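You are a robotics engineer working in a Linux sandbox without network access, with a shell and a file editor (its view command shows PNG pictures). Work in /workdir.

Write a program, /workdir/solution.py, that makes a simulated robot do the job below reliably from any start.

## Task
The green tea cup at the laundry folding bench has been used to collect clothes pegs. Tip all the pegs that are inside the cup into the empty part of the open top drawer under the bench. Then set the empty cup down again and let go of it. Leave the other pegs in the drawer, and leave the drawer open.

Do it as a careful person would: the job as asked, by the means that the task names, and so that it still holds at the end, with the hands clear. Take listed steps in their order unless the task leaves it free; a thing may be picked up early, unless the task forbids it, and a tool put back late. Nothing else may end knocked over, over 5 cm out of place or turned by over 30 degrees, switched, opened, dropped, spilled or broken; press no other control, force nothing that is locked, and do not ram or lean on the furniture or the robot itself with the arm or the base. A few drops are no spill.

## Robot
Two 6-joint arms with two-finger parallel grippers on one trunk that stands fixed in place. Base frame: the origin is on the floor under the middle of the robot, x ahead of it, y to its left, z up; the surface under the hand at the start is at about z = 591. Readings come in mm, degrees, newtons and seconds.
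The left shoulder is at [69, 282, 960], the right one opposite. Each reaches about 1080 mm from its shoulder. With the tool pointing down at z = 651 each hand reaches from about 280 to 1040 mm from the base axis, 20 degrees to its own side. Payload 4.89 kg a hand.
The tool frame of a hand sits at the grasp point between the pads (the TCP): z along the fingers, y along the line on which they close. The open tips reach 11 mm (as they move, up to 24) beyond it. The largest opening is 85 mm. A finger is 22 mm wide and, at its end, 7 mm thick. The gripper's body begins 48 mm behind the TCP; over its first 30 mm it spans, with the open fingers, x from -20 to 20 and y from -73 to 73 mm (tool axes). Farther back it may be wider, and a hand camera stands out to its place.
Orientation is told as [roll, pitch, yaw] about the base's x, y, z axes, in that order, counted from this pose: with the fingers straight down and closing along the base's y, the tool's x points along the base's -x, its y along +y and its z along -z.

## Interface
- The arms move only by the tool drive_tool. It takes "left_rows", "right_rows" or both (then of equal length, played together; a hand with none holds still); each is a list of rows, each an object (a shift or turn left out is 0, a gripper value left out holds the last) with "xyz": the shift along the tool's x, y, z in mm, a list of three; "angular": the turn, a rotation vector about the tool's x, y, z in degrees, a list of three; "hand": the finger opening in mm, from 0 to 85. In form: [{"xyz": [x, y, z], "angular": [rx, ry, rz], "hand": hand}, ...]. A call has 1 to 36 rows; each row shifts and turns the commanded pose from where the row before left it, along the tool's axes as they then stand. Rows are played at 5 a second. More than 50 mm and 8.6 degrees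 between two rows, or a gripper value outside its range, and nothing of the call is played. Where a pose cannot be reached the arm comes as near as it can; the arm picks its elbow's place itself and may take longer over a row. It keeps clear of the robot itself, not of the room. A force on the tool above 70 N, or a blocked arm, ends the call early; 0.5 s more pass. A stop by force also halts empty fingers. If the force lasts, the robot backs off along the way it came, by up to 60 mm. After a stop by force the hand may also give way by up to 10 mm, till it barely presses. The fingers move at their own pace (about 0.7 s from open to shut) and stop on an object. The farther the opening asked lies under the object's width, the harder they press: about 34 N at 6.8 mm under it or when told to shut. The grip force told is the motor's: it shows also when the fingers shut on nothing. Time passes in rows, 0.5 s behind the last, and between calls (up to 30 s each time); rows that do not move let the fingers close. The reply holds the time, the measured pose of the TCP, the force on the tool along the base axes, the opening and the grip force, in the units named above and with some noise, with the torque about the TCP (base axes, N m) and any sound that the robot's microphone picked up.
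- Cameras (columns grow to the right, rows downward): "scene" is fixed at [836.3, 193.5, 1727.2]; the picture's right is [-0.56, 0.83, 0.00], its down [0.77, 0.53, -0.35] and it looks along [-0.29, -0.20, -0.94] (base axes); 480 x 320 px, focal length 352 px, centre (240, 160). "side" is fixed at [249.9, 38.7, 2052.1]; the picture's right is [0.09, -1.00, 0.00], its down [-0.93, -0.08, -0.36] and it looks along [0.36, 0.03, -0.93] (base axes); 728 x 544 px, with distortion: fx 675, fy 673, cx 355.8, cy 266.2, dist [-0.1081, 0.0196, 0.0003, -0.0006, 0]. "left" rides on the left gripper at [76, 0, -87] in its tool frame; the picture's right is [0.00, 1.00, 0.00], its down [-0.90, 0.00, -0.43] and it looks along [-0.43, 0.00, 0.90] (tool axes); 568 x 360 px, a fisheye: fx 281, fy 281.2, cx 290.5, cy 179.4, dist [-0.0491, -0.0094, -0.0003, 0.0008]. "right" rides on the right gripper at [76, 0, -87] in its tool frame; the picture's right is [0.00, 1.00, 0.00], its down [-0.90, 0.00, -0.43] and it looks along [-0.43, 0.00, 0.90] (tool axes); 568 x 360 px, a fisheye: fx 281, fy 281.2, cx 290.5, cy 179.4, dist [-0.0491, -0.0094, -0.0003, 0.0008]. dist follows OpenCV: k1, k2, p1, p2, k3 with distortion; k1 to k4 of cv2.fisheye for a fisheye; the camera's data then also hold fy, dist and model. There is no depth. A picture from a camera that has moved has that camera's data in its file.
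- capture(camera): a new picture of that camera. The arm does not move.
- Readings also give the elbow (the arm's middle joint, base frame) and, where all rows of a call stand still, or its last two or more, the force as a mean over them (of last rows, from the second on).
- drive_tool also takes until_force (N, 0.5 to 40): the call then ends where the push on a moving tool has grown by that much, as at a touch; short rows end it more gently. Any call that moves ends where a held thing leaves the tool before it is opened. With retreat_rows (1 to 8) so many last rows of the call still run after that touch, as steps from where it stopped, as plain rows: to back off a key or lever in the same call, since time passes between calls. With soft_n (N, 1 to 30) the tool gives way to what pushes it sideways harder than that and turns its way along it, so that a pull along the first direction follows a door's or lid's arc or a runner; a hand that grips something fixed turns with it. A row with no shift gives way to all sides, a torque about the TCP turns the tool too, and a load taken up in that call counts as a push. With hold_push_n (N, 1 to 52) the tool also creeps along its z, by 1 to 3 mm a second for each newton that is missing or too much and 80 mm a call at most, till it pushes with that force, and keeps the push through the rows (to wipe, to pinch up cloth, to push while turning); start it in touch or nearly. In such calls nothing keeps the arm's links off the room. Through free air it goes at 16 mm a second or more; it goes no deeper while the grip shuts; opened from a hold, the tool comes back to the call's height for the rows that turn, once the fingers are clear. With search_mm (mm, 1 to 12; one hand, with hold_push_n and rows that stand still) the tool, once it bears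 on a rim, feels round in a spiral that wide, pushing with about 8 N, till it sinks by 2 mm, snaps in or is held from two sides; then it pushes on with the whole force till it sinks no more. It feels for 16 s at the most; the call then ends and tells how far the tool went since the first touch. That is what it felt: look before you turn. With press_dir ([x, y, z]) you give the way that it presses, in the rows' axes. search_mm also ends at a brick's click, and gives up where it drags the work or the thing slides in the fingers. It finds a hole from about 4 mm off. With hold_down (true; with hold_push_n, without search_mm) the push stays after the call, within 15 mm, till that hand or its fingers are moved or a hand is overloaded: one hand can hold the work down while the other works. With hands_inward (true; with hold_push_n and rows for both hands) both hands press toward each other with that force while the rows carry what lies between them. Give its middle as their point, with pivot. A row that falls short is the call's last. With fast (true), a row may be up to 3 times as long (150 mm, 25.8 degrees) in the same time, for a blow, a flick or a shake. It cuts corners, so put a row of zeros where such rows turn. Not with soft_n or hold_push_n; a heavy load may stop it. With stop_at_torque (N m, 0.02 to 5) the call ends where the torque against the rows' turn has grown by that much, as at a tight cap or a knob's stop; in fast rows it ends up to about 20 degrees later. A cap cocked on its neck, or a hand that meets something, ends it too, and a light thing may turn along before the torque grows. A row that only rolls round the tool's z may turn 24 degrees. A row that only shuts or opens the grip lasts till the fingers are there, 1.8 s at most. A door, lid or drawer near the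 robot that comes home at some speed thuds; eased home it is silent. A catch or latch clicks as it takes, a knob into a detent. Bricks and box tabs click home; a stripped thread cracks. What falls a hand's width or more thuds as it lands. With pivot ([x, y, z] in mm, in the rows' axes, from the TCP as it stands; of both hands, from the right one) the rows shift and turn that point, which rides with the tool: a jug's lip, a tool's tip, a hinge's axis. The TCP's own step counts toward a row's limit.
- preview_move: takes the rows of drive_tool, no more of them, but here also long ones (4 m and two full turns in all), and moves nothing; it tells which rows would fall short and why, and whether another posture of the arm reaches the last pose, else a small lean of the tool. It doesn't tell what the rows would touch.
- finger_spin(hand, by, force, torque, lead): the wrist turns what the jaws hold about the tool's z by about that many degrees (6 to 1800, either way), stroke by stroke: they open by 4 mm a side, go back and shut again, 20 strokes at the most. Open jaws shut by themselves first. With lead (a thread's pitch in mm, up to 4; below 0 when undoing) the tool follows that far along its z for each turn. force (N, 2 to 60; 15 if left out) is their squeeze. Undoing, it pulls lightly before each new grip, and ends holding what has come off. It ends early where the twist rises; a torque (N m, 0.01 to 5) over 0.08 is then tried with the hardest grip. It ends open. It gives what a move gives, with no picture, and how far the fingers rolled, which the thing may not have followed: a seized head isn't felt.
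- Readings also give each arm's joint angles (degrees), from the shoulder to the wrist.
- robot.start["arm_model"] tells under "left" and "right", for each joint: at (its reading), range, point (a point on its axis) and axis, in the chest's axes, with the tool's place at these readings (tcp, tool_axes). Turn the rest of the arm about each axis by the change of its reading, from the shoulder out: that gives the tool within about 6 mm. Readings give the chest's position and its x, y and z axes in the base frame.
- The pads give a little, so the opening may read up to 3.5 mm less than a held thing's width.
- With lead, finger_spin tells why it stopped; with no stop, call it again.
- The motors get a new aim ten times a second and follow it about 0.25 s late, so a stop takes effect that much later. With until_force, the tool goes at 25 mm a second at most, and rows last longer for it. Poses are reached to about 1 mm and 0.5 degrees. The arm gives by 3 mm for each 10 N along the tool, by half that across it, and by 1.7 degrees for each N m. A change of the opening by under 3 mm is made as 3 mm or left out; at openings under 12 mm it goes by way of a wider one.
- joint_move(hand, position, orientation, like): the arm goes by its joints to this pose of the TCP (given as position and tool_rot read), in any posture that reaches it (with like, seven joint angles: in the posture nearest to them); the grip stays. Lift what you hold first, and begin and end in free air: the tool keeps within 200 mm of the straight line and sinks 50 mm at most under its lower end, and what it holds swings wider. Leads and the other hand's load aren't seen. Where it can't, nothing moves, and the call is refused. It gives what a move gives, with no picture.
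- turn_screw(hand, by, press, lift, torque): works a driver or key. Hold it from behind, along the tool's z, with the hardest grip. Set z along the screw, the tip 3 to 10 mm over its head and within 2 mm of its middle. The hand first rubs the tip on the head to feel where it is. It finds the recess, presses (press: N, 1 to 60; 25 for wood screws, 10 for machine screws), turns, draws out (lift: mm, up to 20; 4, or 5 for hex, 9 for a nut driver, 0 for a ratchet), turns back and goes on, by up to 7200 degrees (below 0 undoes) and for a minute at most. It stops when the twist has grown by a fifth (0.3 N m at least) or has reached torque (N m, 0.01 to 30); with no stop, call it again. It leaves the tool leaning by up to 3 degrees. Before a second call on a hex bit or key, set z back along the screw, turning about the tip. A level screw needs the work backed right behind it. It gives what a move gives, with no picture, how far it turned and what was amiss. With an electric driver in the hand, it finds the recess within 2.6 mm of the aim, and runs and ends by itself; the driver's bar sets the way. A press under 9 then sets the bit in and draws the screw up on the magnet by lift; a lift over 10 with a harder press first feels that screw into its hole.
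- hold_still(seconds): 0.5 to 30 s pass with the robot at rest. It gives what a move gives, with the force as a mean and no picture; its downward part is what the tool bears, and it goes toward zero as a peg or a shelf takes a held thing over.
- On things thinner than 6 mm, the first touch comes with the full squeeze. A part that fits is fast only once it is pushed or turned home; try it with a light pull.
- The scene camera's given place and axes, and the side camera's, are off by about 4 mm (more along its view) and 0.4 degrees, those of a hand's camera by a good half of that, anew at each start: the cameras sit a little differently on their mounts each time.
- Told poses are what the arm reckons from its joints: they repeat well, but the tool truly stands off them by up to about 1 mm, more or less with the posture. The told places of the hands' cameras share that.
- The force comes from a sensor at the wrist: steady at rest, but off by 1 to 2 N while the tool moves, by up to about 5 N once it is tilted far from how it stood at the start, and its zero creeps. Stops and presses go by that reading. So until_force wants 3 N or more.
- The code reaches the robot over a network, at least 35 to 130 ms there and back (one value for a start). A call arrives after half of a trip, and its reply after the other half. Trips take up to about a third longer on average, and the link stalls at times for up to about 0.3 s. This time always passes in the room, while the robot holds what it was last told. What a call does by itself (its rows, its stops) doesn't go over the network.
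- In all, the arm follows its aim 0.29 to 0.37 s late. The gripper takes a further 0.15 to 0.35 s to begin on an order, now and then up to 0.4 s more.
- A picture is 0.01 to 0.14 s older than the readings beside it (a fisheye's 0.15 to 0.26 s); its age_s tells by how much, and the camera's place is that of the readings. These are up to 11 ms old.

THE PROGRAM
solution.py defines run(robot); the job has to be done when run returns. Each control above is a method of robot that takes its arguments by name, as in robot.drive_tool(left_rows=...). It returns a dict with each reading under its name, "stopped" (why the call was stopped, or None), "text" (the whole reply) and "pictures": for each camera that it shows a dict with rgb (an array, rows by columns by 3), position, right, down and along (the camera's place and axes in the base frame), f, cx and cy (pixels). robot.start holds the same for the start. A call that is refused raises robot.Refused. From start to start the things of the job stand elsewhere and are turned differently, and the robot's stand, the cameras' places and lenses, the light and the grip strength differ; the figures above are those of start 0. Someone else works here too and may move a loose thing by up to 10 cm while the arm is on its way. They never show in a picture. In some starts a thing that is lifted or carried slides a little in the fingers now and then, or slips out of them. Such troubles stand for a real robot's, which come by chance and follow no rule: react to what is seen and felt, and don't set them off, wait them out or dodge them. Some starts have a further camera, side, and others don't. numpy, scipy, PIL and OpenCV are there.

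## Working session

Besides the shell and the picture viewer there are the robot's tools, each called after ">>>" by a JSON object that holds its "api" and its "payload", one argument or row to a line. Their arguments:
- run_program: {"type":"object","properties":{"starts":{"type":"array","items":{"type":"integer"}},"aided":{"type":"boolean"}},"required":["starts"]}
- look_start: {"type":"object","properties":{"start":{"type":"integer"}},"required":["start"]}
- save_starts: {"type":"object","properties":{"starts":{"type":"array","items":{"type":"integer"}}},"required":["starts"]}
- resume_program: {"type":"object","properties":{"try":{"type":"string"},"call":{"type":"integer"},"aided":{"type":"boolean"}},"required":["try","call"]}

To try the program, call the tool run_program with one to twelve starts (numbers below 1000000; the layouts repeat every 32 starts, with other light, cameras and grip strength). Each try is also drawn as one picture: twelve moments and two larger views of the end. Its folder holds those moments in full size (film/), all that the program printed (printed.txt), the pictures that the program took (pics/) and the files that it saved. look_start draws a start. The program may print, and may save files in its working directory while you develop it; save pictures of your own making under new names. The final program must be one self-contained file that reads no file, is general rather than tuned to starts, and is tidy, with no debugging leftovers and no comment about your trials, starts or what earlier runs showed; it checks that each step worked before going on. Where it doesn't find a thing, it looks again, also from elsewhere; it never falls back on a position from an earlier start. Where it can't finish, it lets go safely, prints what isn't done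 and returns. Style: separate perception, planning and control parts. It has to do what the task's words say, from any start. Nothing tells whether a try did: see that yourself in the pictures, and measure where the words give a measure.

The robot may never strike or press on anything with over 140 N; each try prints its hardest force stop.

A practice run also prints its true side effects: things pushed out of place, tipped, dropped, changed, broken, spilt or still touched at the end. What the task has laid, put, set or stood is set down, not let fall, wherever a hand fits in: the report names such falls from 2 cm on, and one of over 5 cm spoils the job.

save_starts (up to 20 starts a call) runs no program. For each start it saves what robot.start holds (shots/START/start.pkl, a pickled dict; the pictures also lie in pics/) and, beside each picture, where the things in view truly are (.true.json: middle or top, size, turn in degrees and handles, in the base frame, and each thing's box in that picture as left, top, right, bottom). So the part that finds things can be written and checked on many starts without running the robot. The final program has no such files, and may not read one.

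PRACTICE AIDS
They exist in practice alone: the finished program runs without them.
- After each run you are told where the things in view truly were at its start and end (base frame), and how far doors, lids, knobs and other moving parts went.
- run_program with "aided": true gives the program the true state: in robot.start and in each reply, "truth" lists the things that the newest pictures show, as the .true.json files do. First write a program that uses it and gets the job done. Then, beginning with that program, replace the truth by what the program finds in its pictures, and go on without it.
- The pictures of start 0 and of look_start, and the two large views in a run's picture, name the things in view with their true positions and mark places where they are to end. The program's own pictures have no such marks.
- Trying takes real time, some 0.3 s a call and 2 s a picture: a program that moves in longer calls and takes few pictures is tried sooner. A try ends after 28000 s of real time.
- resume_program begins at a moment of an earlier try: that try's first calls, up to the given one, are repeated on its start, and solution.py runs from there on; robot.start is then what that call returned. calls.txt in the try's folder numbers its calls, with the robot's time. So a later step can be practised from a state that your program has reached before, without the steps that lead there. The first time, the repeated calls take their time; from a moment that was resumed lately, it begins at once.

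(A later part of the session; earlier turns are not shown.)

```bash
cd /workdir && md5sum solution.py && ls runs | tail -30 && ls runs/020_start422 runs/020_start422/pics runs/020_start422/film && cat runs/020_start422/calls.txt && cat runs/020_start422/printed.txt
```

```text
34964faef5e80e604fbffed5e40bc1cb  solution.py
018_start402
018_start403
018_start404
018_start405
018_start406
018_start407
018_start408
018_start409
018_start410
018_start411
019_start412
019_start413
019_start414
019_start415
019_start416
019_start417
019_start418
019_start419
019_start420
019_start421
020_start422
020_start423
020_start424
020_start425
020_start426
020_start427
020_start428
020_start429
020_start430
020_start431
runs/020_start422:
calls.txt
film
film.png
pics
printed.txt
solution.py

runs/020_start422/film:
00_0s.png
01_9s.png
02_9s.png
03_17s.png
04_24s.png
05_31s.png
06_31s.png
07_37s.png
08_38s.png
09_45s.png
10_45s.png
11_45s.png

runs/020_start422/pics:
000_left.json
000_left.png
000_right.json
000_right.png
000_scene.json
000_scene.png
000_side.json
000_side.png
003_right.json
003_right.png
006_right.json
006_right.png
008_right.json
008_right.png
011_right.json
011_right.png
014_right.json
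014_right.png
021_right.json
021_right.png
022_scene.json
022_scene.png
025_right.json
025_right.png
1 8.6 s drive_tool
2 8.7 s capture
3 16.8 s drive_tool
4 16.9 s capture
5 20.9 s drive_tool
6 21.0 s capture
7 23.9 s drive_tool
8 24.1 s capture
9 26.3 s drive_tool
10 28.3 s drive_tool
11 28.4 s capture
12 31.1 s drive_tool
13 32.3 s hold_still
14 34.1 s drive_tool
15 37.3 s drive_tool
16 37.4 s capture
17 37.6 s capture
18 44.7 s drive_tool
19 44.8 s capture
Not done: the cup doesn't stand upright. The pegs may still be in the cup. It wasn't seen standing at the end.
```

```bash
cd /workdir && cat solution.py | head -620
```

```text
"""Tip the clothes pegs out of the green cup into the empty part of the open drawer.

The parts are: geometry, perception (drawer, cup, pegs), planning (arm model,
clearances, route), control (rows for the arm) and the job that ties them together.
Lengths are in mm and angles in degrees, in the base frame unless told otherwise.
"""
import itertools
from contextlib import suppress
from dataclasses import astuple, dataclass

import cv2
import numpy as np
from scipy import ndimage
from scipy.spatial.transform import Rotation

# The chest of drawers; heights are above the room's floor.
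BENCH_TOP, BENCH_UNDERSIDE, BENCH_DEPTH = 850.0, 820.0, 600.0
FRONT_TOP, FRONT_THICKNESS, FRONT_HALF_WIDTH = 817.0, 18.0, 318.0
WALL_TOP, WALL_THICKNESS, BOX_HALF_WIDTH = 706.0, 12.0, 298.0
DRAWER_FLOOR = 591.0

# The cup's outside as (height above its foot, radius), and its mouth.
CUP_PROFILE = np.array([[1.0, 21.0], [8.0, 28.0], [18.0, 30.5], [45.0, 32.0], [76.0, 34.5], [78.0, 33.5]])
CUP_HEIGHT, CUP_RADIUS, MOUTH_RADIUS = 78.0, 34.5, 30.5
GRIP_HEIGHT = 46.0  # above the cup's foot: the middle of its straight wall

# The hand and the wrist as balls (x, y, z, radius) in the tool's frame.
FINGER_BALLS = np.array(
    [[0, side * y, z, radius] for side in (-1, 1)
     for y, z, radius in ((44, 6, 13), (44, -12, 13), (50, -34, 22), (50, -58, 23), (48, -78, 23))]
    + [[0, 0, -74, 27]], float)
HAND_BALLS = np.concatenate(
    [FINGER_BALLS, [[85, 0, -102, 24], [55, 0, -115, 12]],
     [[-40, y, z, 15] for y in (-10, 10) for z in (-92, -115)],
     [[0, 0, z, 41] for z in (-110, -140, -170, -200, -235, -262)]])

UP = np.array([0.0, 0.0, 1.0])
TOOL_DOWN = np.diag([-1.0, 1.0, -1.0])


# ---------------------------------------------------------------- geometry

def norm(v):
    return np.linalg.norm(v, axis=-1)


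def unit(v):
    return v / np.maximum(norm(v), 1e-9)[..., None]


def dot(a, b):
    return (a * b).sum(-1)


def wrap(angle):
    return (angle + 180.0) % 360.0 - 180.0


def angle_about(axis, a, b):
    """The signed angle from a to b as seen along the axis."""
    return np.degrees(np.arctan2(dot(np.cross(a, b), axis), dot(a, b) - dot(a, axis) * dot(b, axis)))


def turn(vector):
    """The matrix of a rotation vector."""
    return Rotation.from_rotvec(vector, degrees=True).as_matrix()


def turn_between(a, b):
    """The rotation vector, in a's axes, that takes the axes a to the axes b."""
    return Rotation.from_matrix(a.T @ b).as_rotvec(degrees=True)


def circle(count):
    angles = np.linspace(0.0, 2.0 * np.pi, count, endpoint=False)
    return np.stack([np.cos(angles), np.sin(angles)], -1)


def across(axis):
    """Two unit vectors square to the axis and to each other."""
    first = unit(np.cross(axis, np.eye(3)[np.argmin(np.abs(axis))]))
    return np.array([first, np.cross(axis, first)])


@dataclass
class Drawer:
    """The open drawer. Its frame sits on the room's floor under the middle of the
    front's outer face, with x toward the bench and y to the left."""
    x: float
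    y: float
    yaw: float
    gap: float  # from the front's outer face to the bench's edge

    @property
    def axes(self):
        return turn(self.yaw * UP)

    def to_base(self, points):
        return np.asarray(points) @ self.axes.T + [self.x, self.y, 0.0]

    def from_base(self, points):
        return (np.asarray(points) - [self.x, self.y, 0.0]) @ self.axes


@dataclass
class Cup:
    foot: np.ndarray  # the middle of its underside
    axis: np.ndarray  # from the foot toward the mouth

    def at(self, height):
        return self.foot + height * self.axis

    def rings(self, profile, count=48):
        spokes = circle(count) @ across(self.axis)
        return np.concatenate([self.at(height) + radius * spokes for height, radius in profile])


@dataclass
class Hold:
    """How the cup sits in the fingers."""
    pitch: float  # the fingers' angle below level when the cup is upright
    height: float = GRIP_HEIGHT  # of the TCP above the cup's foot
    ahead: float = 1.5  # how far the cup's axis lies beyond the TCP
    aside: float = 0.0  # and how far along the jaws' line

    def cup_at(self, pose=(np.zeros(3), np.eye(3))):
        """The cup with the tool at this pose; without one, in the tool's frame."""
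        axes = pose[1] @ turn([0.0, self.pitch, 0.0])
        return Cup(pose[0] + axes @ [-self.height, self.aside, self.ahead], axes[:, 0])

    @property
    def lip(self):
        """The point of the rim that is farthest from the hand, in the tool's frame."""
        return self.cup_at().at(CUP_HEIGHT) + CUP_RADIUS * turn([0.0, self.pitch, 0.0])[:, 2]


# ---------------------------------------------------------------- perception

CLEAR_OUTLINE = 0.45  # the share of a thing's outline that has to be found
UPRIGHT_OUTLINE = 0.57  # and of the cup's, to tell it from one that lies on its side


class View:
    """One picture with its camera's geometry."""

    def __init__(self, picture):
        self.rgb = cv2.GaussianBlur(np.asarray(picture["rgb"], np.float32), (0, 0), 0.7)
        self.eye = np.array(picture["position"], float)
        self.axes = np.array([picture["right"], picture["down"], picture["along"]], float)
        self.focal = np.array([picture["f"], picture.get("fy", picture["f"])], float)
        self.centre = np.array([picture["cx"], picture["cy"]], float) - 0.5
        self.fisheye = picture.get("model") == "fisheye"
        self.dist = np.zeros(5) if picture.get("dist") is None else np.array(picture["dist"], float)

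    def project(self, points):
        """The pixels of the points, and which of them lie in the picture."""
        x, y, z = np.moveaxis((points - self.eye) @ self.axes.T, -1, 0)
        side = np.hypot(x, y) + 1e-9
        angle = np.arctan2(side, z)
        if self.fisheye:
            scale = angle * np.polyval([*self.dist[3::-1], 1.0], angle ** 2) / side
            u, v = x * scale, y * scale
        else:
            k1, k2, p1, p2, k3 = self.dist
            x, y = x / np.maximum(z, 1.0), y / np.maximum(z, 1.0)
            r2 = x * x + y * y
            scale = np.polyval([k3, k2, k1, 1.0], r2)
            u = x * scale + 2 * p1 * x * y + p2 * (r2 + 2 * x * x)
            v = y * scale + 2 * p2 * x * y + p1 * (r2 + 2 * y * y)
        pixels = np.stack([u, v], -1) * self.focal + self.centre
        inside = (pixels >= 1).all(-1) & (pixels <= np.array(self.rgb.shape[1::-1]) - 2).all(-1)
        return pixels, inside & (angle < 1.03)

    def ray(self, pixel):
        matrix = np.array([[self.focal[0], 0, self.centre[0]], [0, self.focal[1], self.centre[1]], [0, 0, 1]])
        undistort = cv2.fisheye.undistortPoints if self.fisheye else cv2.undistortPoints
        x, y = undistort(np.array([[pixel]], float), matrix, self.dist).ravel()
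        return unit(np.array([x, y, 1.0]) @ self.axes)

    def colours(self, points):
        """The colours at a two-dimensional array of points, and which of them are seen."""
        pixels, seen = self.project(points)
        pixels = np.clip(pixels, -1, 1e4).astype(np.float32)
        return cv2.remap(self.rgb, pixels, None, cv2.INTER_LINEAR, borderMode=cv2.BORDER_REPLICATE), seen


def greenness(rgb):
    return (rgb[..., 1] - np.maximum(rgb[..., 0], rgb[..., 2])) / (rgb[..., 1] + 20.0)


def green_beyond(rgb):
    """For lines of colours: the most green that is still to come along each line. So the
    cup's gold band and the gleam on its rim don't pass for its outline."""
    green = (rgb[..., 1] - 0.5 * (rgb[..., 0] + rgb[..., 2])) / (rgb[..., 1] + 30.0)
    return np.maximum.accumulate(np.minimum(green, 0.25)[:, ::-1], axis=1)[:, ::-1]


def paleness(rgb):
    """High for white and grey, low for wood."""
    return 0.5 * np.log((rgb[..., 2] + 20.0) / (rgb[..., 0] + 20.0))


def trace_outline(view, points, outward, quality, reach):
    """Looks across an expected outline, reach pixels each way, for the edge at which
    the quality drops. Gives the rays to the edge and how clear it is there (0 to 1)."""
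    steps = np.arange(-reach - 3.0, reach + 3.1, 0.5)
    sight = unit(points - view.eye)
    rays = sight[:, None] + outward[:, None] * steps[:, None] / view.focal[0]
    rgb, seen = view.colours(view.eye + 100.0 * rays)
    level = quality(rgb)
    drop = np.clip((level[:, :-12] - level[:, 12:]) / 0.12, 0.0, 1.0)
    contrast = norm(rgb[:, 4:-8] - rgb[:, 8:-4]) / (rgb[:, 6:-6].mean(-1).mean(-1, keepdims=True) + 20.0)
    strength = ndimage.gaussian_filter1d(drop * contrast * seen[:, :-12] * seen[:, 12:], 1.0, axis=1)
    best = strength.argmax(1)
    rows = np.arange(len(points))
    return unit(rays[rows, best + 6]), np.clip(strength[rows, best] / 0.2, 0.0, 1.0)


def fit_outline(views, outline, guess, leeway, quality, reaches):
    """Moves a model till its outline lies on the edges in the pictures.

    outline(values, eye) gives points of the outline, their outward directions and which
    of them the eye can see. Gives the values and, for each view, the share of the
    outline that was found."""
    guess, stiffness = np.array(guess, float), np.diag(1.0 / np.square(leeway))
    values = guess
    for reach in reaches:
        misses, slopes, weights, counts = [], [], [], []
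        for view in views:
            points, outward, usable = outline(values, view.eye)
            rays, clarity = trace_outline(view, points, outward, quality, reach)
            trials = [points] + [outline(values + nudge, view.eye)[0] for nudge in 0.1 * np.eye(len(values))]
            miss = dot(unit(np.array(trials) - view.eye) - rays, outward) * view.focal[0]
            misses.append(miss[0])
            slopes.append((miss[1:] - miss[0]).T / 0.1)
            weights.append(clarity * usable)
            counts.append(max(usable.sum(), 1))
        miss, slope, weight = np.concatenate(misses), np.concatenate(slopes), np.concatenate(weights)
        step = np.zeros(len(values))
        for spread in np.geomspace(reach, max(1.0, reach / 6.0), 8):
            pull = slope.T * weight / (1.0 + ((miss + slope @ step) / spread) ** 2) ** 2
            step = -np.linalg.solve(pull @ slope + stiffness, pull @ miss + stiffness @ (values - guess))
        values = values + step
    found = [((np.abs(miss + slope @ step) < 2.0) & (weight > 0.4)).sum() / count
             for miss, slope, weight, count in zip(misses, slopes, weights, counts)]
    return values, np.array(found)


def drawer_outline(values, eye):
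    """Where the pale drawer borders on the wood of the floor and of the bench."""
    drawer = Drawer(*values)
    x, y, _ = local = drawer.from_base(eye)
    half, wide = BOX_HALF_WIDTH, FRONT_HALF_WIDTH
    bench_z = BENCH_TOP if x > drawer.gap else BENCH_UNDERSIDE
    edges = [([0, -wide, FRONT_TOP], [0, wide, FRONT_TOP], [-1, 0, 1], x > 0),
             ([drawer.gap, -half, bench_z], [drawer.gap, half, bench_z], [1, 0, 0], True)]
    for side in (-1, 1):
        edges.append(([30, side * half, WALL_TOP], [220, side * half, WALL_TOP], [0, side, 1], side * y < half))
        edges.append(([0, side * wide, WALL_TOP + 20], [0, side * wide, FRONT_TOP], [0, side, 0], side * y < wide))
    points, outward, usable = [], [], []
    for first, last, away, outlined in edges:
        line = np.linspace(first, last, 30 if first[2] == last[2] else 10)
        normal = unit(np.cross(line[-1] - line[0], line - local))
        over_bench = line + (local - line) * ((BENCH_TOP - line[:, 2]) / (local[2] - line[:, 2]))[:, None]
        points.append(line)
        outward.append(normal * np.sign(normal @ away)[:, None])
        usable.append(outlined & ((over_bench[:, 0] < drawer.gap - 10) | (first[0] == drawer.gap)))
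    return drawer.to_base(np.concatenate(points)), np.concatenate(outward) @ drawer.axes.T, np.concatenate(usable)


def fit_drawer(views, guess):
    """The drawer as its edges in the views have it, and how well they were found."""
    values, found = fit_outline(views, drawer_outline, [guess.x, guess.y, guess.yaw, guess.gap],
                                [20.0, 20.0, 3.0, 20.0], paleness, (8, 5, 3))
    return Drawer(*values), found


def edge_field(views, grid, height):
    """The edges of all views, laid on a level plane: their direction at twice its
    angle (two layers) and the way in which the colour turns from pale to wood (two more)."""
    points = np.dstack([grid, np.full(grid.shape[:2], height)])
    field = np.zeros(grid.shape[:2] + (4,), np.float32)
    for view in views:
        rgb, seen = view.colours(points)
        rgb = cv2.GaussianBlur(rgb, (0, 0), 0.8)
        gx, gy = np.gradient(np.log(rgb + 20.0), axis=(0, 1))
        power = (dot(gx, gx) + dot(gy, gy))[..., None]
        direction = np.dstack([dot(gx, gx) - dot(gy, gy), 2 * dot(gx, gy)]) / (power + 0.015)
        slope = np.dstack(np.gradient(-paleness(rgb)))
        slope /= norm(slope)[..., None] + 0.03
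        field += np.dstack([direction, slope]) * ndimage.binary_erosion(seen, iterations=2)[..., None]
    return cv2.GaussianBlur(field, (0, 0), 0.8)


def search_drawer(views):
    """The most drawer-like place within the arms' reach, from a vote of edges."""
    cell, half = 7.0, 150
    middle = np.array([400.0, 0.0])
    ticks = np.arange(-half, half + 1.0)
    cells = np.dstack(np.meshgrid(ticks, ticks, indexing="ij"))
    fields = [edge_field(views, middle + cell * cells, height) for height in (FRONT_TOP, BENCH_TOP - 8, WALL_TOP)]

    def shifted(image, x, y):
        return np.roll(image, (-round(x / cell), -round(y / cell)), (0, 1))

    best = (-np.inf, None)
    for yaw in np.arange(-120.0, 121.0, 1.5):
        axes = turn(yaw * UP)[:2, :2]
        where = (cells @ axes.T + half)[..., ::-1].astype(np.float32)
        front, bench, walls = [cv2.remap(field, where, None, cv2.INTER_LINEAR) for field in fields]
        twice = turn(2 * yaw * UP)[:2, 0]
        long, short = (round(2 * BOX_HALF_WIDTH / cell), 1), (1, round(180 / cell))
        score = cv2.blur(front[..., :2] @ twice - front[..., 2:] @ axes[:, 0], long)
        for side in (-1, 1):
            wall = cv2.blur(side * walls[..., 2:] @ axes[:, 1] - walls[..., :2] @ twice, short)
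            score += 0.5 * shifted(wall, 120, side * BOX_HALF_WIDTH)
        edge = cv2.blur(bench[..., :2] @ twice + bench[..., 2:] @ axes[:, 0], long)
        gaps = np.arange(28, 58) * cell
        scores = np.array([score + shifted(edge, gap, 0) for gap in gaps])
        k, i, j = np.unravel_index(scores.argmax(), scores.shape)
        if scores[k, i, j] > best[0]:
            best = (scores[k, i, j], Drawer(*(middle + cell * axes @ cells[i, j]), yaw, gaps[k]))
    return best[1]


def cup_outline(cup, eye):
    """The points of the cup that stand out farthest to each side as the eye sees it."""
    points = cup.rings(CUP_PROFILE, 96)
    sight = unit(cup.at(0.75 * CUP_HEIGHT) - eye)
    flat = (points - eye) / ((points - eye) @ sight)[:, None]
    ways = circle(60) @ across(sight)
    points = points[(flat @ ways.T).argmax(0)]
    rays = unit(points - eye)
    return points, unit(np.cross(np.cross(ways, sight), -rays)), np.ones(len(points), bool)


def fit_cup(views, guess):
    """The upright cup as its outline in the views has it, and how well that was found."""
    def outline(foot, eye):
        return cup_outline(Cup(foot, UP), eye)

    fits = [fit_outline(views, outline, guess.foot, [20.0, 20.0, 10.0], green_beyond, (reach, 10, 6, 3, 3))
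            for reach in (8, 12, 16, 20)]
    foot, found = max(fits, key=lambda fit: fit[1].min())
    return Cup(foot, UP), found


def green_patches(view):
    """The convex outlines of the green patches in a picture."""
    mask = ndimage.binary_opening(greenness(view.rgb) > 0.08).astype(np.uint8)
    for bridge in (3, 7, 13):
        joined = cv2.morphologyEx(mask, cv2.MORPH_CLOSE, np.ones((bridge, bridge), np.uint8))
        for contour in cv2.findContours(joined, cv2.RETR_EXTERNAL, cv2.CHAIN_APPROX_SIMPLE)[0]:
            if cv2.contourArea(contour) > 80:
                yield cv2.convexHull(contour).astype(np.float32)


def middle_of(polygon):
    moments = cv2.moments(polygon)
    return np.array([moments["m10"], moments["m01"]]) / moments["m00"]


def match_patch(view, patch, height):
    """The upright cup with its middle at that height that would make this patch, and how well
    the two overlap (0 to 1)."""
    aim = middle_of(patch)
    for _ in range(3):
        ray = view.ray(aim)
        if ray[2] > -0.1:
            return None, 0.0
        cup = Cup(view.eye + ray * (height - view.eye[2]) / ray[2] - 0.5 * CUP_HEIGHT * UP, UP)
        shape = cv2.convexHull(view.project(cup.rings(CUP_PROFILE))[0].astype(np.float32))
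        aim = aim + middle_of(patch) - middle_of(shape)
    shared = cv2.intersectConvexConvex(patch, shape)[0]
    return cup, shared / (cv2.contourArea(patch) + cv2.contourArea(shape) - shared)


def search_cup(views, drawer):
    """Roughly where the cup stands on the bench, by the best of the views, or None."""
    best = (0.6, None)
    for view in views:
        for patch in green_patches(view):
            cup, overlap = match_patch(view, patch, BENCH_TOP + 15.0 + 0.5 * CUP_HEIGHT)
            if overlap > best[0] and 0.0 < drawer.from_base(cup.foot)[0] - drawer.gap < BENCH_DEPTH:
                best = (overlap, cup)
    return best[1]


def measure_cup(view, drawer, least=CLEAR_OUTLINE):
    """The cup as it stands upright on the bench in a close view, or None."""
    cup = search_cup([view], drawer)
    if cup is None:
        return None
    cup, found = fit_cup([view], cup)
    return cup if found[0] > least else None


def measure_hold(view, pose, hold):
    """How the cup sits in the fingers now, as it may have slid or swung; None if that can't be seen."""
    def outline(values, eye):
        return cup_outline(Hold(*values).cup_at(pose), eye)

    fits = [fit_outline([view], outline, np.add(astuple(hold), [0.0, slide, 0.0, 0.0]), [2.5, 10.0, 1.2, 3.0],
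                        green_beyond, (24, 12, 6, 3, 3)) for slide in (0.0, 12.0, -12.0, 24.0, -24.0, 36.0)]
    values, found = max(fits, key=lambda fit: fit[1][0])
    return Hold(*values) if found[0] > CLEAR_OUTLINE else None


def floor_marks(view, drawer, hand_pose, contrast=0.3):
    """Where small things stand out from the drawer's floor by this contrast, as points in
    the drawer's frame, and the stretch along the drawer that the view shows."""
    inner = BOX_HALF_WIDTH - WALL_THICKNESS - 14.0
    xs, ys = np.arange(42.0, drawer.gap + 20.0, 2.0), np.arange(-inner, inner, 2.0)
    grid = np.dstack([*np.meshgrid(xs, ys, indexing="ij"), np.full((len(xs), len(ys)), DRAWER_FLOOR + 6.0)])
    points = drawer.to_base(grid)
    rgb, seen = view.colours(points)
    eye = drawer.from_base(view.eye)
    for height, low, high in ((FRONT_TOP, FRONT_THICKNESS + 8.0, np.inf), (BENCH_TOP, -np.inf, drawer.gap - 8.0),
                              (BENCH_UNDERSIDE, -np.inf, drawer.gap - 8.0)):
        x = grid[..., 0] + (eye[0] - grid[..., 0]) * (height - DRAWER_FLOOR) / (eye[2] - DRAWER_FLOOR)
        seen &= (low < x) & (x < high)
    sight = unit(points - view.eye)
    for ball, radius in zip(hand_pose[0] + FINGER_BALLS[:, :3] @ hand_pose[1].T, FINGER_BALLS[:, 3]):
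        seen &= norm(np.cross(sight, ball - view.eye)) > radius + 3.0
    level = np.log(rgb + 20.0)
    ground = np.dstack([ndimage.median_filter(layer, 17) for layer in np.moveaxis(level, -1, 0)])
    marked = (norm(level - ground) > contrast) & seen
    labels, count = ndimage.label(marked)
    marked &= np.bincount(labels.ravel())[labels] >= 20
    shown = ys[seen.mean(0) > 0.5]
    return grid[marked][:, :2], ((shown.min(), shown.max()) if len(shown) else (0.0, 0.0))


def empty_stretch(marks, shown):
    """The longest stretch along the drawer in which nothing lies."""
    stops = np.sort(np.concatenate([shown, np.clip(marks[:, 1], *shown)]))
    k = np.diff(stops).argmax()
    return stops[k], stops[k + 1]


def shows_pegs(view, cup):
    """Whether anything but the plain green inside is seen through the cup's mouth."""
    ticks = np.arange(-MOUTH_RADIUS, MOUTH_RADIUS, 0.5)
    grid = np.dstack(np.meshgrid(ticks, ticks))
    rgb, seen = view.colours(cup.at(CUP_HEIGHT) + grid @ across(cup.axis))
    inside = seen & (norm(grid) < MOUTH_RADIUS - 3.0)
    tint = np.log(cv2.GaussianBlur(rgb, (0, 0), 1.5) + 8.0)
    coloured = np.maximum(tint[..., 0], tint[..., 2]) - tint[..., 1] > 0.25
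    level = np.log(rgb + 15.0)
    edged = norm(cv2.GaussianBlur(level, (0, 0), 1.0) - cv2.GaussianBlur(level, (0, 0), 2.5)) > 0.12
    return (coloured & inside).sum() > 0.015 * inside.sum() or (edged & inside).sum() > 0.085 * inside.sum()


# ---------------------------------------------------------------- planning
# A station is [x, y, z, heading, dip]: the TCP, the compass direction of the fingers and
# their angle below level. The jaws close level, and the camera is on top at small dips.
# The cup is gripped at a dip called the pitch, so that its tilt is dip minus pitch.

LIFT = 35.0
LOOK, NEAR = (115.0, 25.0), (70.0, 30.0)  # behind and above the grip, with the fingers over the rim's level
LEAST_CLEARANCE, AMPLE_CLEARANCE = 10.0, 24.0
PITCHES = (20.0, 24.0, 28.0, 32.0)
SAFE_TILTS = np.array([62.0, 70.0])  # at these the pegs stay in the cup
LOW_TILTS = np.array([80.0, 98.0, 114.0, 122.0, 130.0, 138.0, 145.0])  # taken just over the drawer's floor
LIP_RETREATS = np.array([0.0, 0.0, 0.0, 10.0, 28.0, 40.0, 40.0])  # meanwhile, so that pegs leaning on it fall flat
ENOUGH_TILT = 130.0
PEG_SLIDE = 10.0  # how far beyond the lip's first place the pegs come to rest


def poses_of(stations):
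    stations = np.asarray(stations, float)
    angles = np.stack([stations[..., 3], stations[..., 4] + 90.0, np.full(stations.shape[:-1], 180.0)], -1)
    axes = Rotation.from_euler("ZYZ", angles.reshape(-1, 3), degrees=True).as_matrix()
    return stations[..., :3], axes.reshape(stations.shape[:-1] + (3, 3))


def station_of(pose):
    position, axes = pose
    heading = np.degrees(np.arctan2(axes[0, 1], -axes[1, 1]))
    return np.r_[position, heading, 90.0 + np.degrees(np.arctan2(-axes[2, 0], -axes[2, 2]))]


def placing(point, positions, headings, dips):
    """The stations that bring a point, given in the tool's frame, to these positions."""
    stations = np.stack(np.broadcast_arrays(*np.moveaxis(positions, -1, 0), headings, dips), -1).astype(float)
    stations[..., :3] -= poses_of(stations)[1] @ point
    return stations


def moved(station, back=0.0, up=0.0):
    """The station drawn back along the fingers, and raised."""
    position, axes = poses_of(station)
    return np.concatenate([position - back * axes[..., 2] + up * UP, station[..., 3:]], -1)


def between(stations, step=25.0, swing=4.0):
    """The stations that follow the first one, with evenly spaced ones between them."""
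    path = []
    for first, last in zip(stations, stations[1:]):
        change = np.r_[last[:3] - first[:3], wrap(last[3] - first[3]), last[4] - first[4]]
        count = int(max(norm(change[:3]) / step, norm(change[3:]) / swing)) + 1
        path += [first + change * k / count for k in range(1, count + 1)]


class Arm:
    """One arm's kinematics, in the posture that it starts in: elbow up, wrist unflipped."""

    JOINTS = [0, 1, 3, 4, 5, 6]
    FOLDS = (18.0, 146.0)  # of the fifth joint; outside of them the wrist is nearly singular or near the fingers

    def __init__(self, start, side):
        model = start["arm_model"][side]
        chest_axes, self.chest = np.array(start["chest axes"]), np.array(start["chest position"])
        self.points = np.array(model["point"])[self.JOINTS] @ chest_axes + self.chest
        self.spins = unit(np.array(model["axis"])[self.JOINTS] @ chest_axes)
        self.home = np.array(model["at"])[self.JOINTS]
        self.limits = np.array(model["range"])[self.JOINTS]
        self.limits[4] = np.clip(self.limits[4], *self.FOLDS)
        self.home_pose = (np.array(model["tcp"]) @ chest_axes + self.chest,
                          (np.array(model["tool_axes"]) @ chest_axes).T)

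        self.base, self.normal = self.points[0], self.spins[1]
        tcp, axes = self.home_pose
        self.hand_length = dot(tcp - self.points[4], axes[:, 2])
        chain = np.array([*self.points[1:4], tcp - self.hand_length * axes[:, 2]])
        self.offsets = (chain - self.base) @ self.normal
        links = np.diff(chain - self.offsets[:, None] * self.normal, axis=0)
        self.lengths = norm(links)
        self.flip = np.sign(dot(np.cross(axes[:, 2], self.normal), links[2]))
        self.senses = np.sign(dot(self.spins, np.array([UP, *[self.normal] * 3, links[2], axes[:, 2]])))
        self.zero = self.bends(self.normal, *unit(links), axes)

    def bends(self, normal, upper, fore, wrist, axes):
        fingers = axes[..., 2]
        return np.stack([angle_about(UP, self.normal, normal), angle_about(normal, UP, upper),
                         angle_about(normal, upper, fore), angle_about(normal, fore, wrist),
                         angle_about(wrist, normal, fingers), angle_about(fingers, wrist, axes[..., 0])], -1)

    def pose_at(self, joints):
        position, axes = self.home_pose
        for point, spin, change in list(zip(self.points, self.spins, joints - self.home))[::-1]:
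            rotation = turn(spin * change)
            position, axes = point + rotation @ (position - point), rotation @ axes
        return position, axes

    def solve(self, position, axes):
        """For tool poses: the joint angles, whether they can be used, and the corners of
        the arm from the wrist's middle to the shoulder."""
        upper_length, fore_length, wrist_length = self.lengths
        middle = position - self.hand_length * axes[..., 2]
        x, y, _ = np.moveaxis(middle - self.base, -1, 0)
        ahead = np.sqrt(np.maximum(x * x + y * y - self.offsets[3] ** 2, 1.0))
        bearing = np.arctan2(y, x) - np.arctan2(self.offsets[3], ahead)
        normal = np.stack([-np.sin(bearing), np.cos(bearing), np.zeros_like(bearing)], -1)
        sideways = np.cross(axes[..., 2], normal)
        wrist = self.flip * unit(sideways)
        span = middle - wrist_length * wrist - self.base - self.offsets[3] * normal
        cosine = (dot(span, span) + upper_length ** 2 - fore_length ** 2) / (2 * upper_length * norm(span))
        cosine = np.clip(cosine, -1.0, 1.0)[..., None]
        upper = cosine * unit(span) + np.sqrt(1.0 - cosine ** 2) * np.cross(unit(span), normal)
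        fore = unit(span - upper_length * upper)
        joints = self.home + self.senses * (self.bends(normal, upper, fore, wrist, axes) - self.zero)
        joints = self.limits.mean(1) + wrap(joints - self.limits.mean(1))
        spare = np.minimum(joints - self.limits[:, 0] - [4, 4, 8, 4, 4, 2], self.limits[:, 1] - joints - 3.0)
        usable = (spare.min(-1) > 0) & (ahead > 100.0)
        elbow = self.base + upper_length * upper
        corners = [middle, middle - wrist_length * wrist, self.base + span + self.offsets[1] * normal,
                   elbow + self.offsets[1] * normal, elbow + self.offsets[0] * normal,
                   self.base + self.offsets[0] * normal]
        return joints, usable, corners

    @staticmethod
    def balls(position, axes, corners):
        """Balls (x, y, z, radius) that cover the hand with the wrist, and the rest of the arm."""
        def along(first, last, count, radius, beyond=0.0):
            centres = np.linspace(first, last + beyond * unit(last - first), count, axis=-2)
            return np.concatenate([centres, np.full(centres.shape[:-1] + (1,), radius)], -1)

        centres = position[..., None, :] + HAND_BALLS[:, :3] @ np.swapaxes(axes, -1, -2)
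        hand = np.concatenate([centres, np.broadcast_to(HAND_BALLS[:, 3:], centres.shape[:-1] + (1,))], -1)
        middle, wrist, fore, elbow, upper, shoulder = corners
        return (np.concatenate([hand, along(middle, wrist, 4, 43.0, 22.0), along(wrist, fore, 5, 43.0, 22.0)], -2),
                np.concatenate([along(fore, elbow, 10, 45.0), along(elbow, upper, 3, 62.0),
                                along(upper, shoulder, 8, 58.0)], -2))


def box_gaps(points, boxes):
    """How far each point is from the nearest of the boxes, each given as two corners."""
    points = points[..., None, :]
    return norm(np.maximum(np.maximum(boxes[:, 0] - points, points - boxes[:, 1]), 0.0)).min(-1)


def ball_gaps(first, second):
    """The least gap between two sets of balls."""
    first, second = first[..., :, None, :], second[..., None, :, :]
    return (norm(first[..., :3] - second[..., :3]) - first[..., 3] - second[..., 3]).min((-1, -2))


@dataclass
class Tip:
    down: np.ndarray  # stations from above the drawer down to its floor
    tilt: np.ndarray  # stations from there on, as the cup tilts
    clearance: float
    merit: float

    @property
    def up(self):
        return np.array([self.tilt[-1], *self.down[-2::-1]])


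@dataclass
class Route:
    hold: Hold
    grip: np.ndarray  # the station at which the cup is taken
    carry: list  # stations from the lifted cup to above the drawer
    tip: Tip


class Planner:
```

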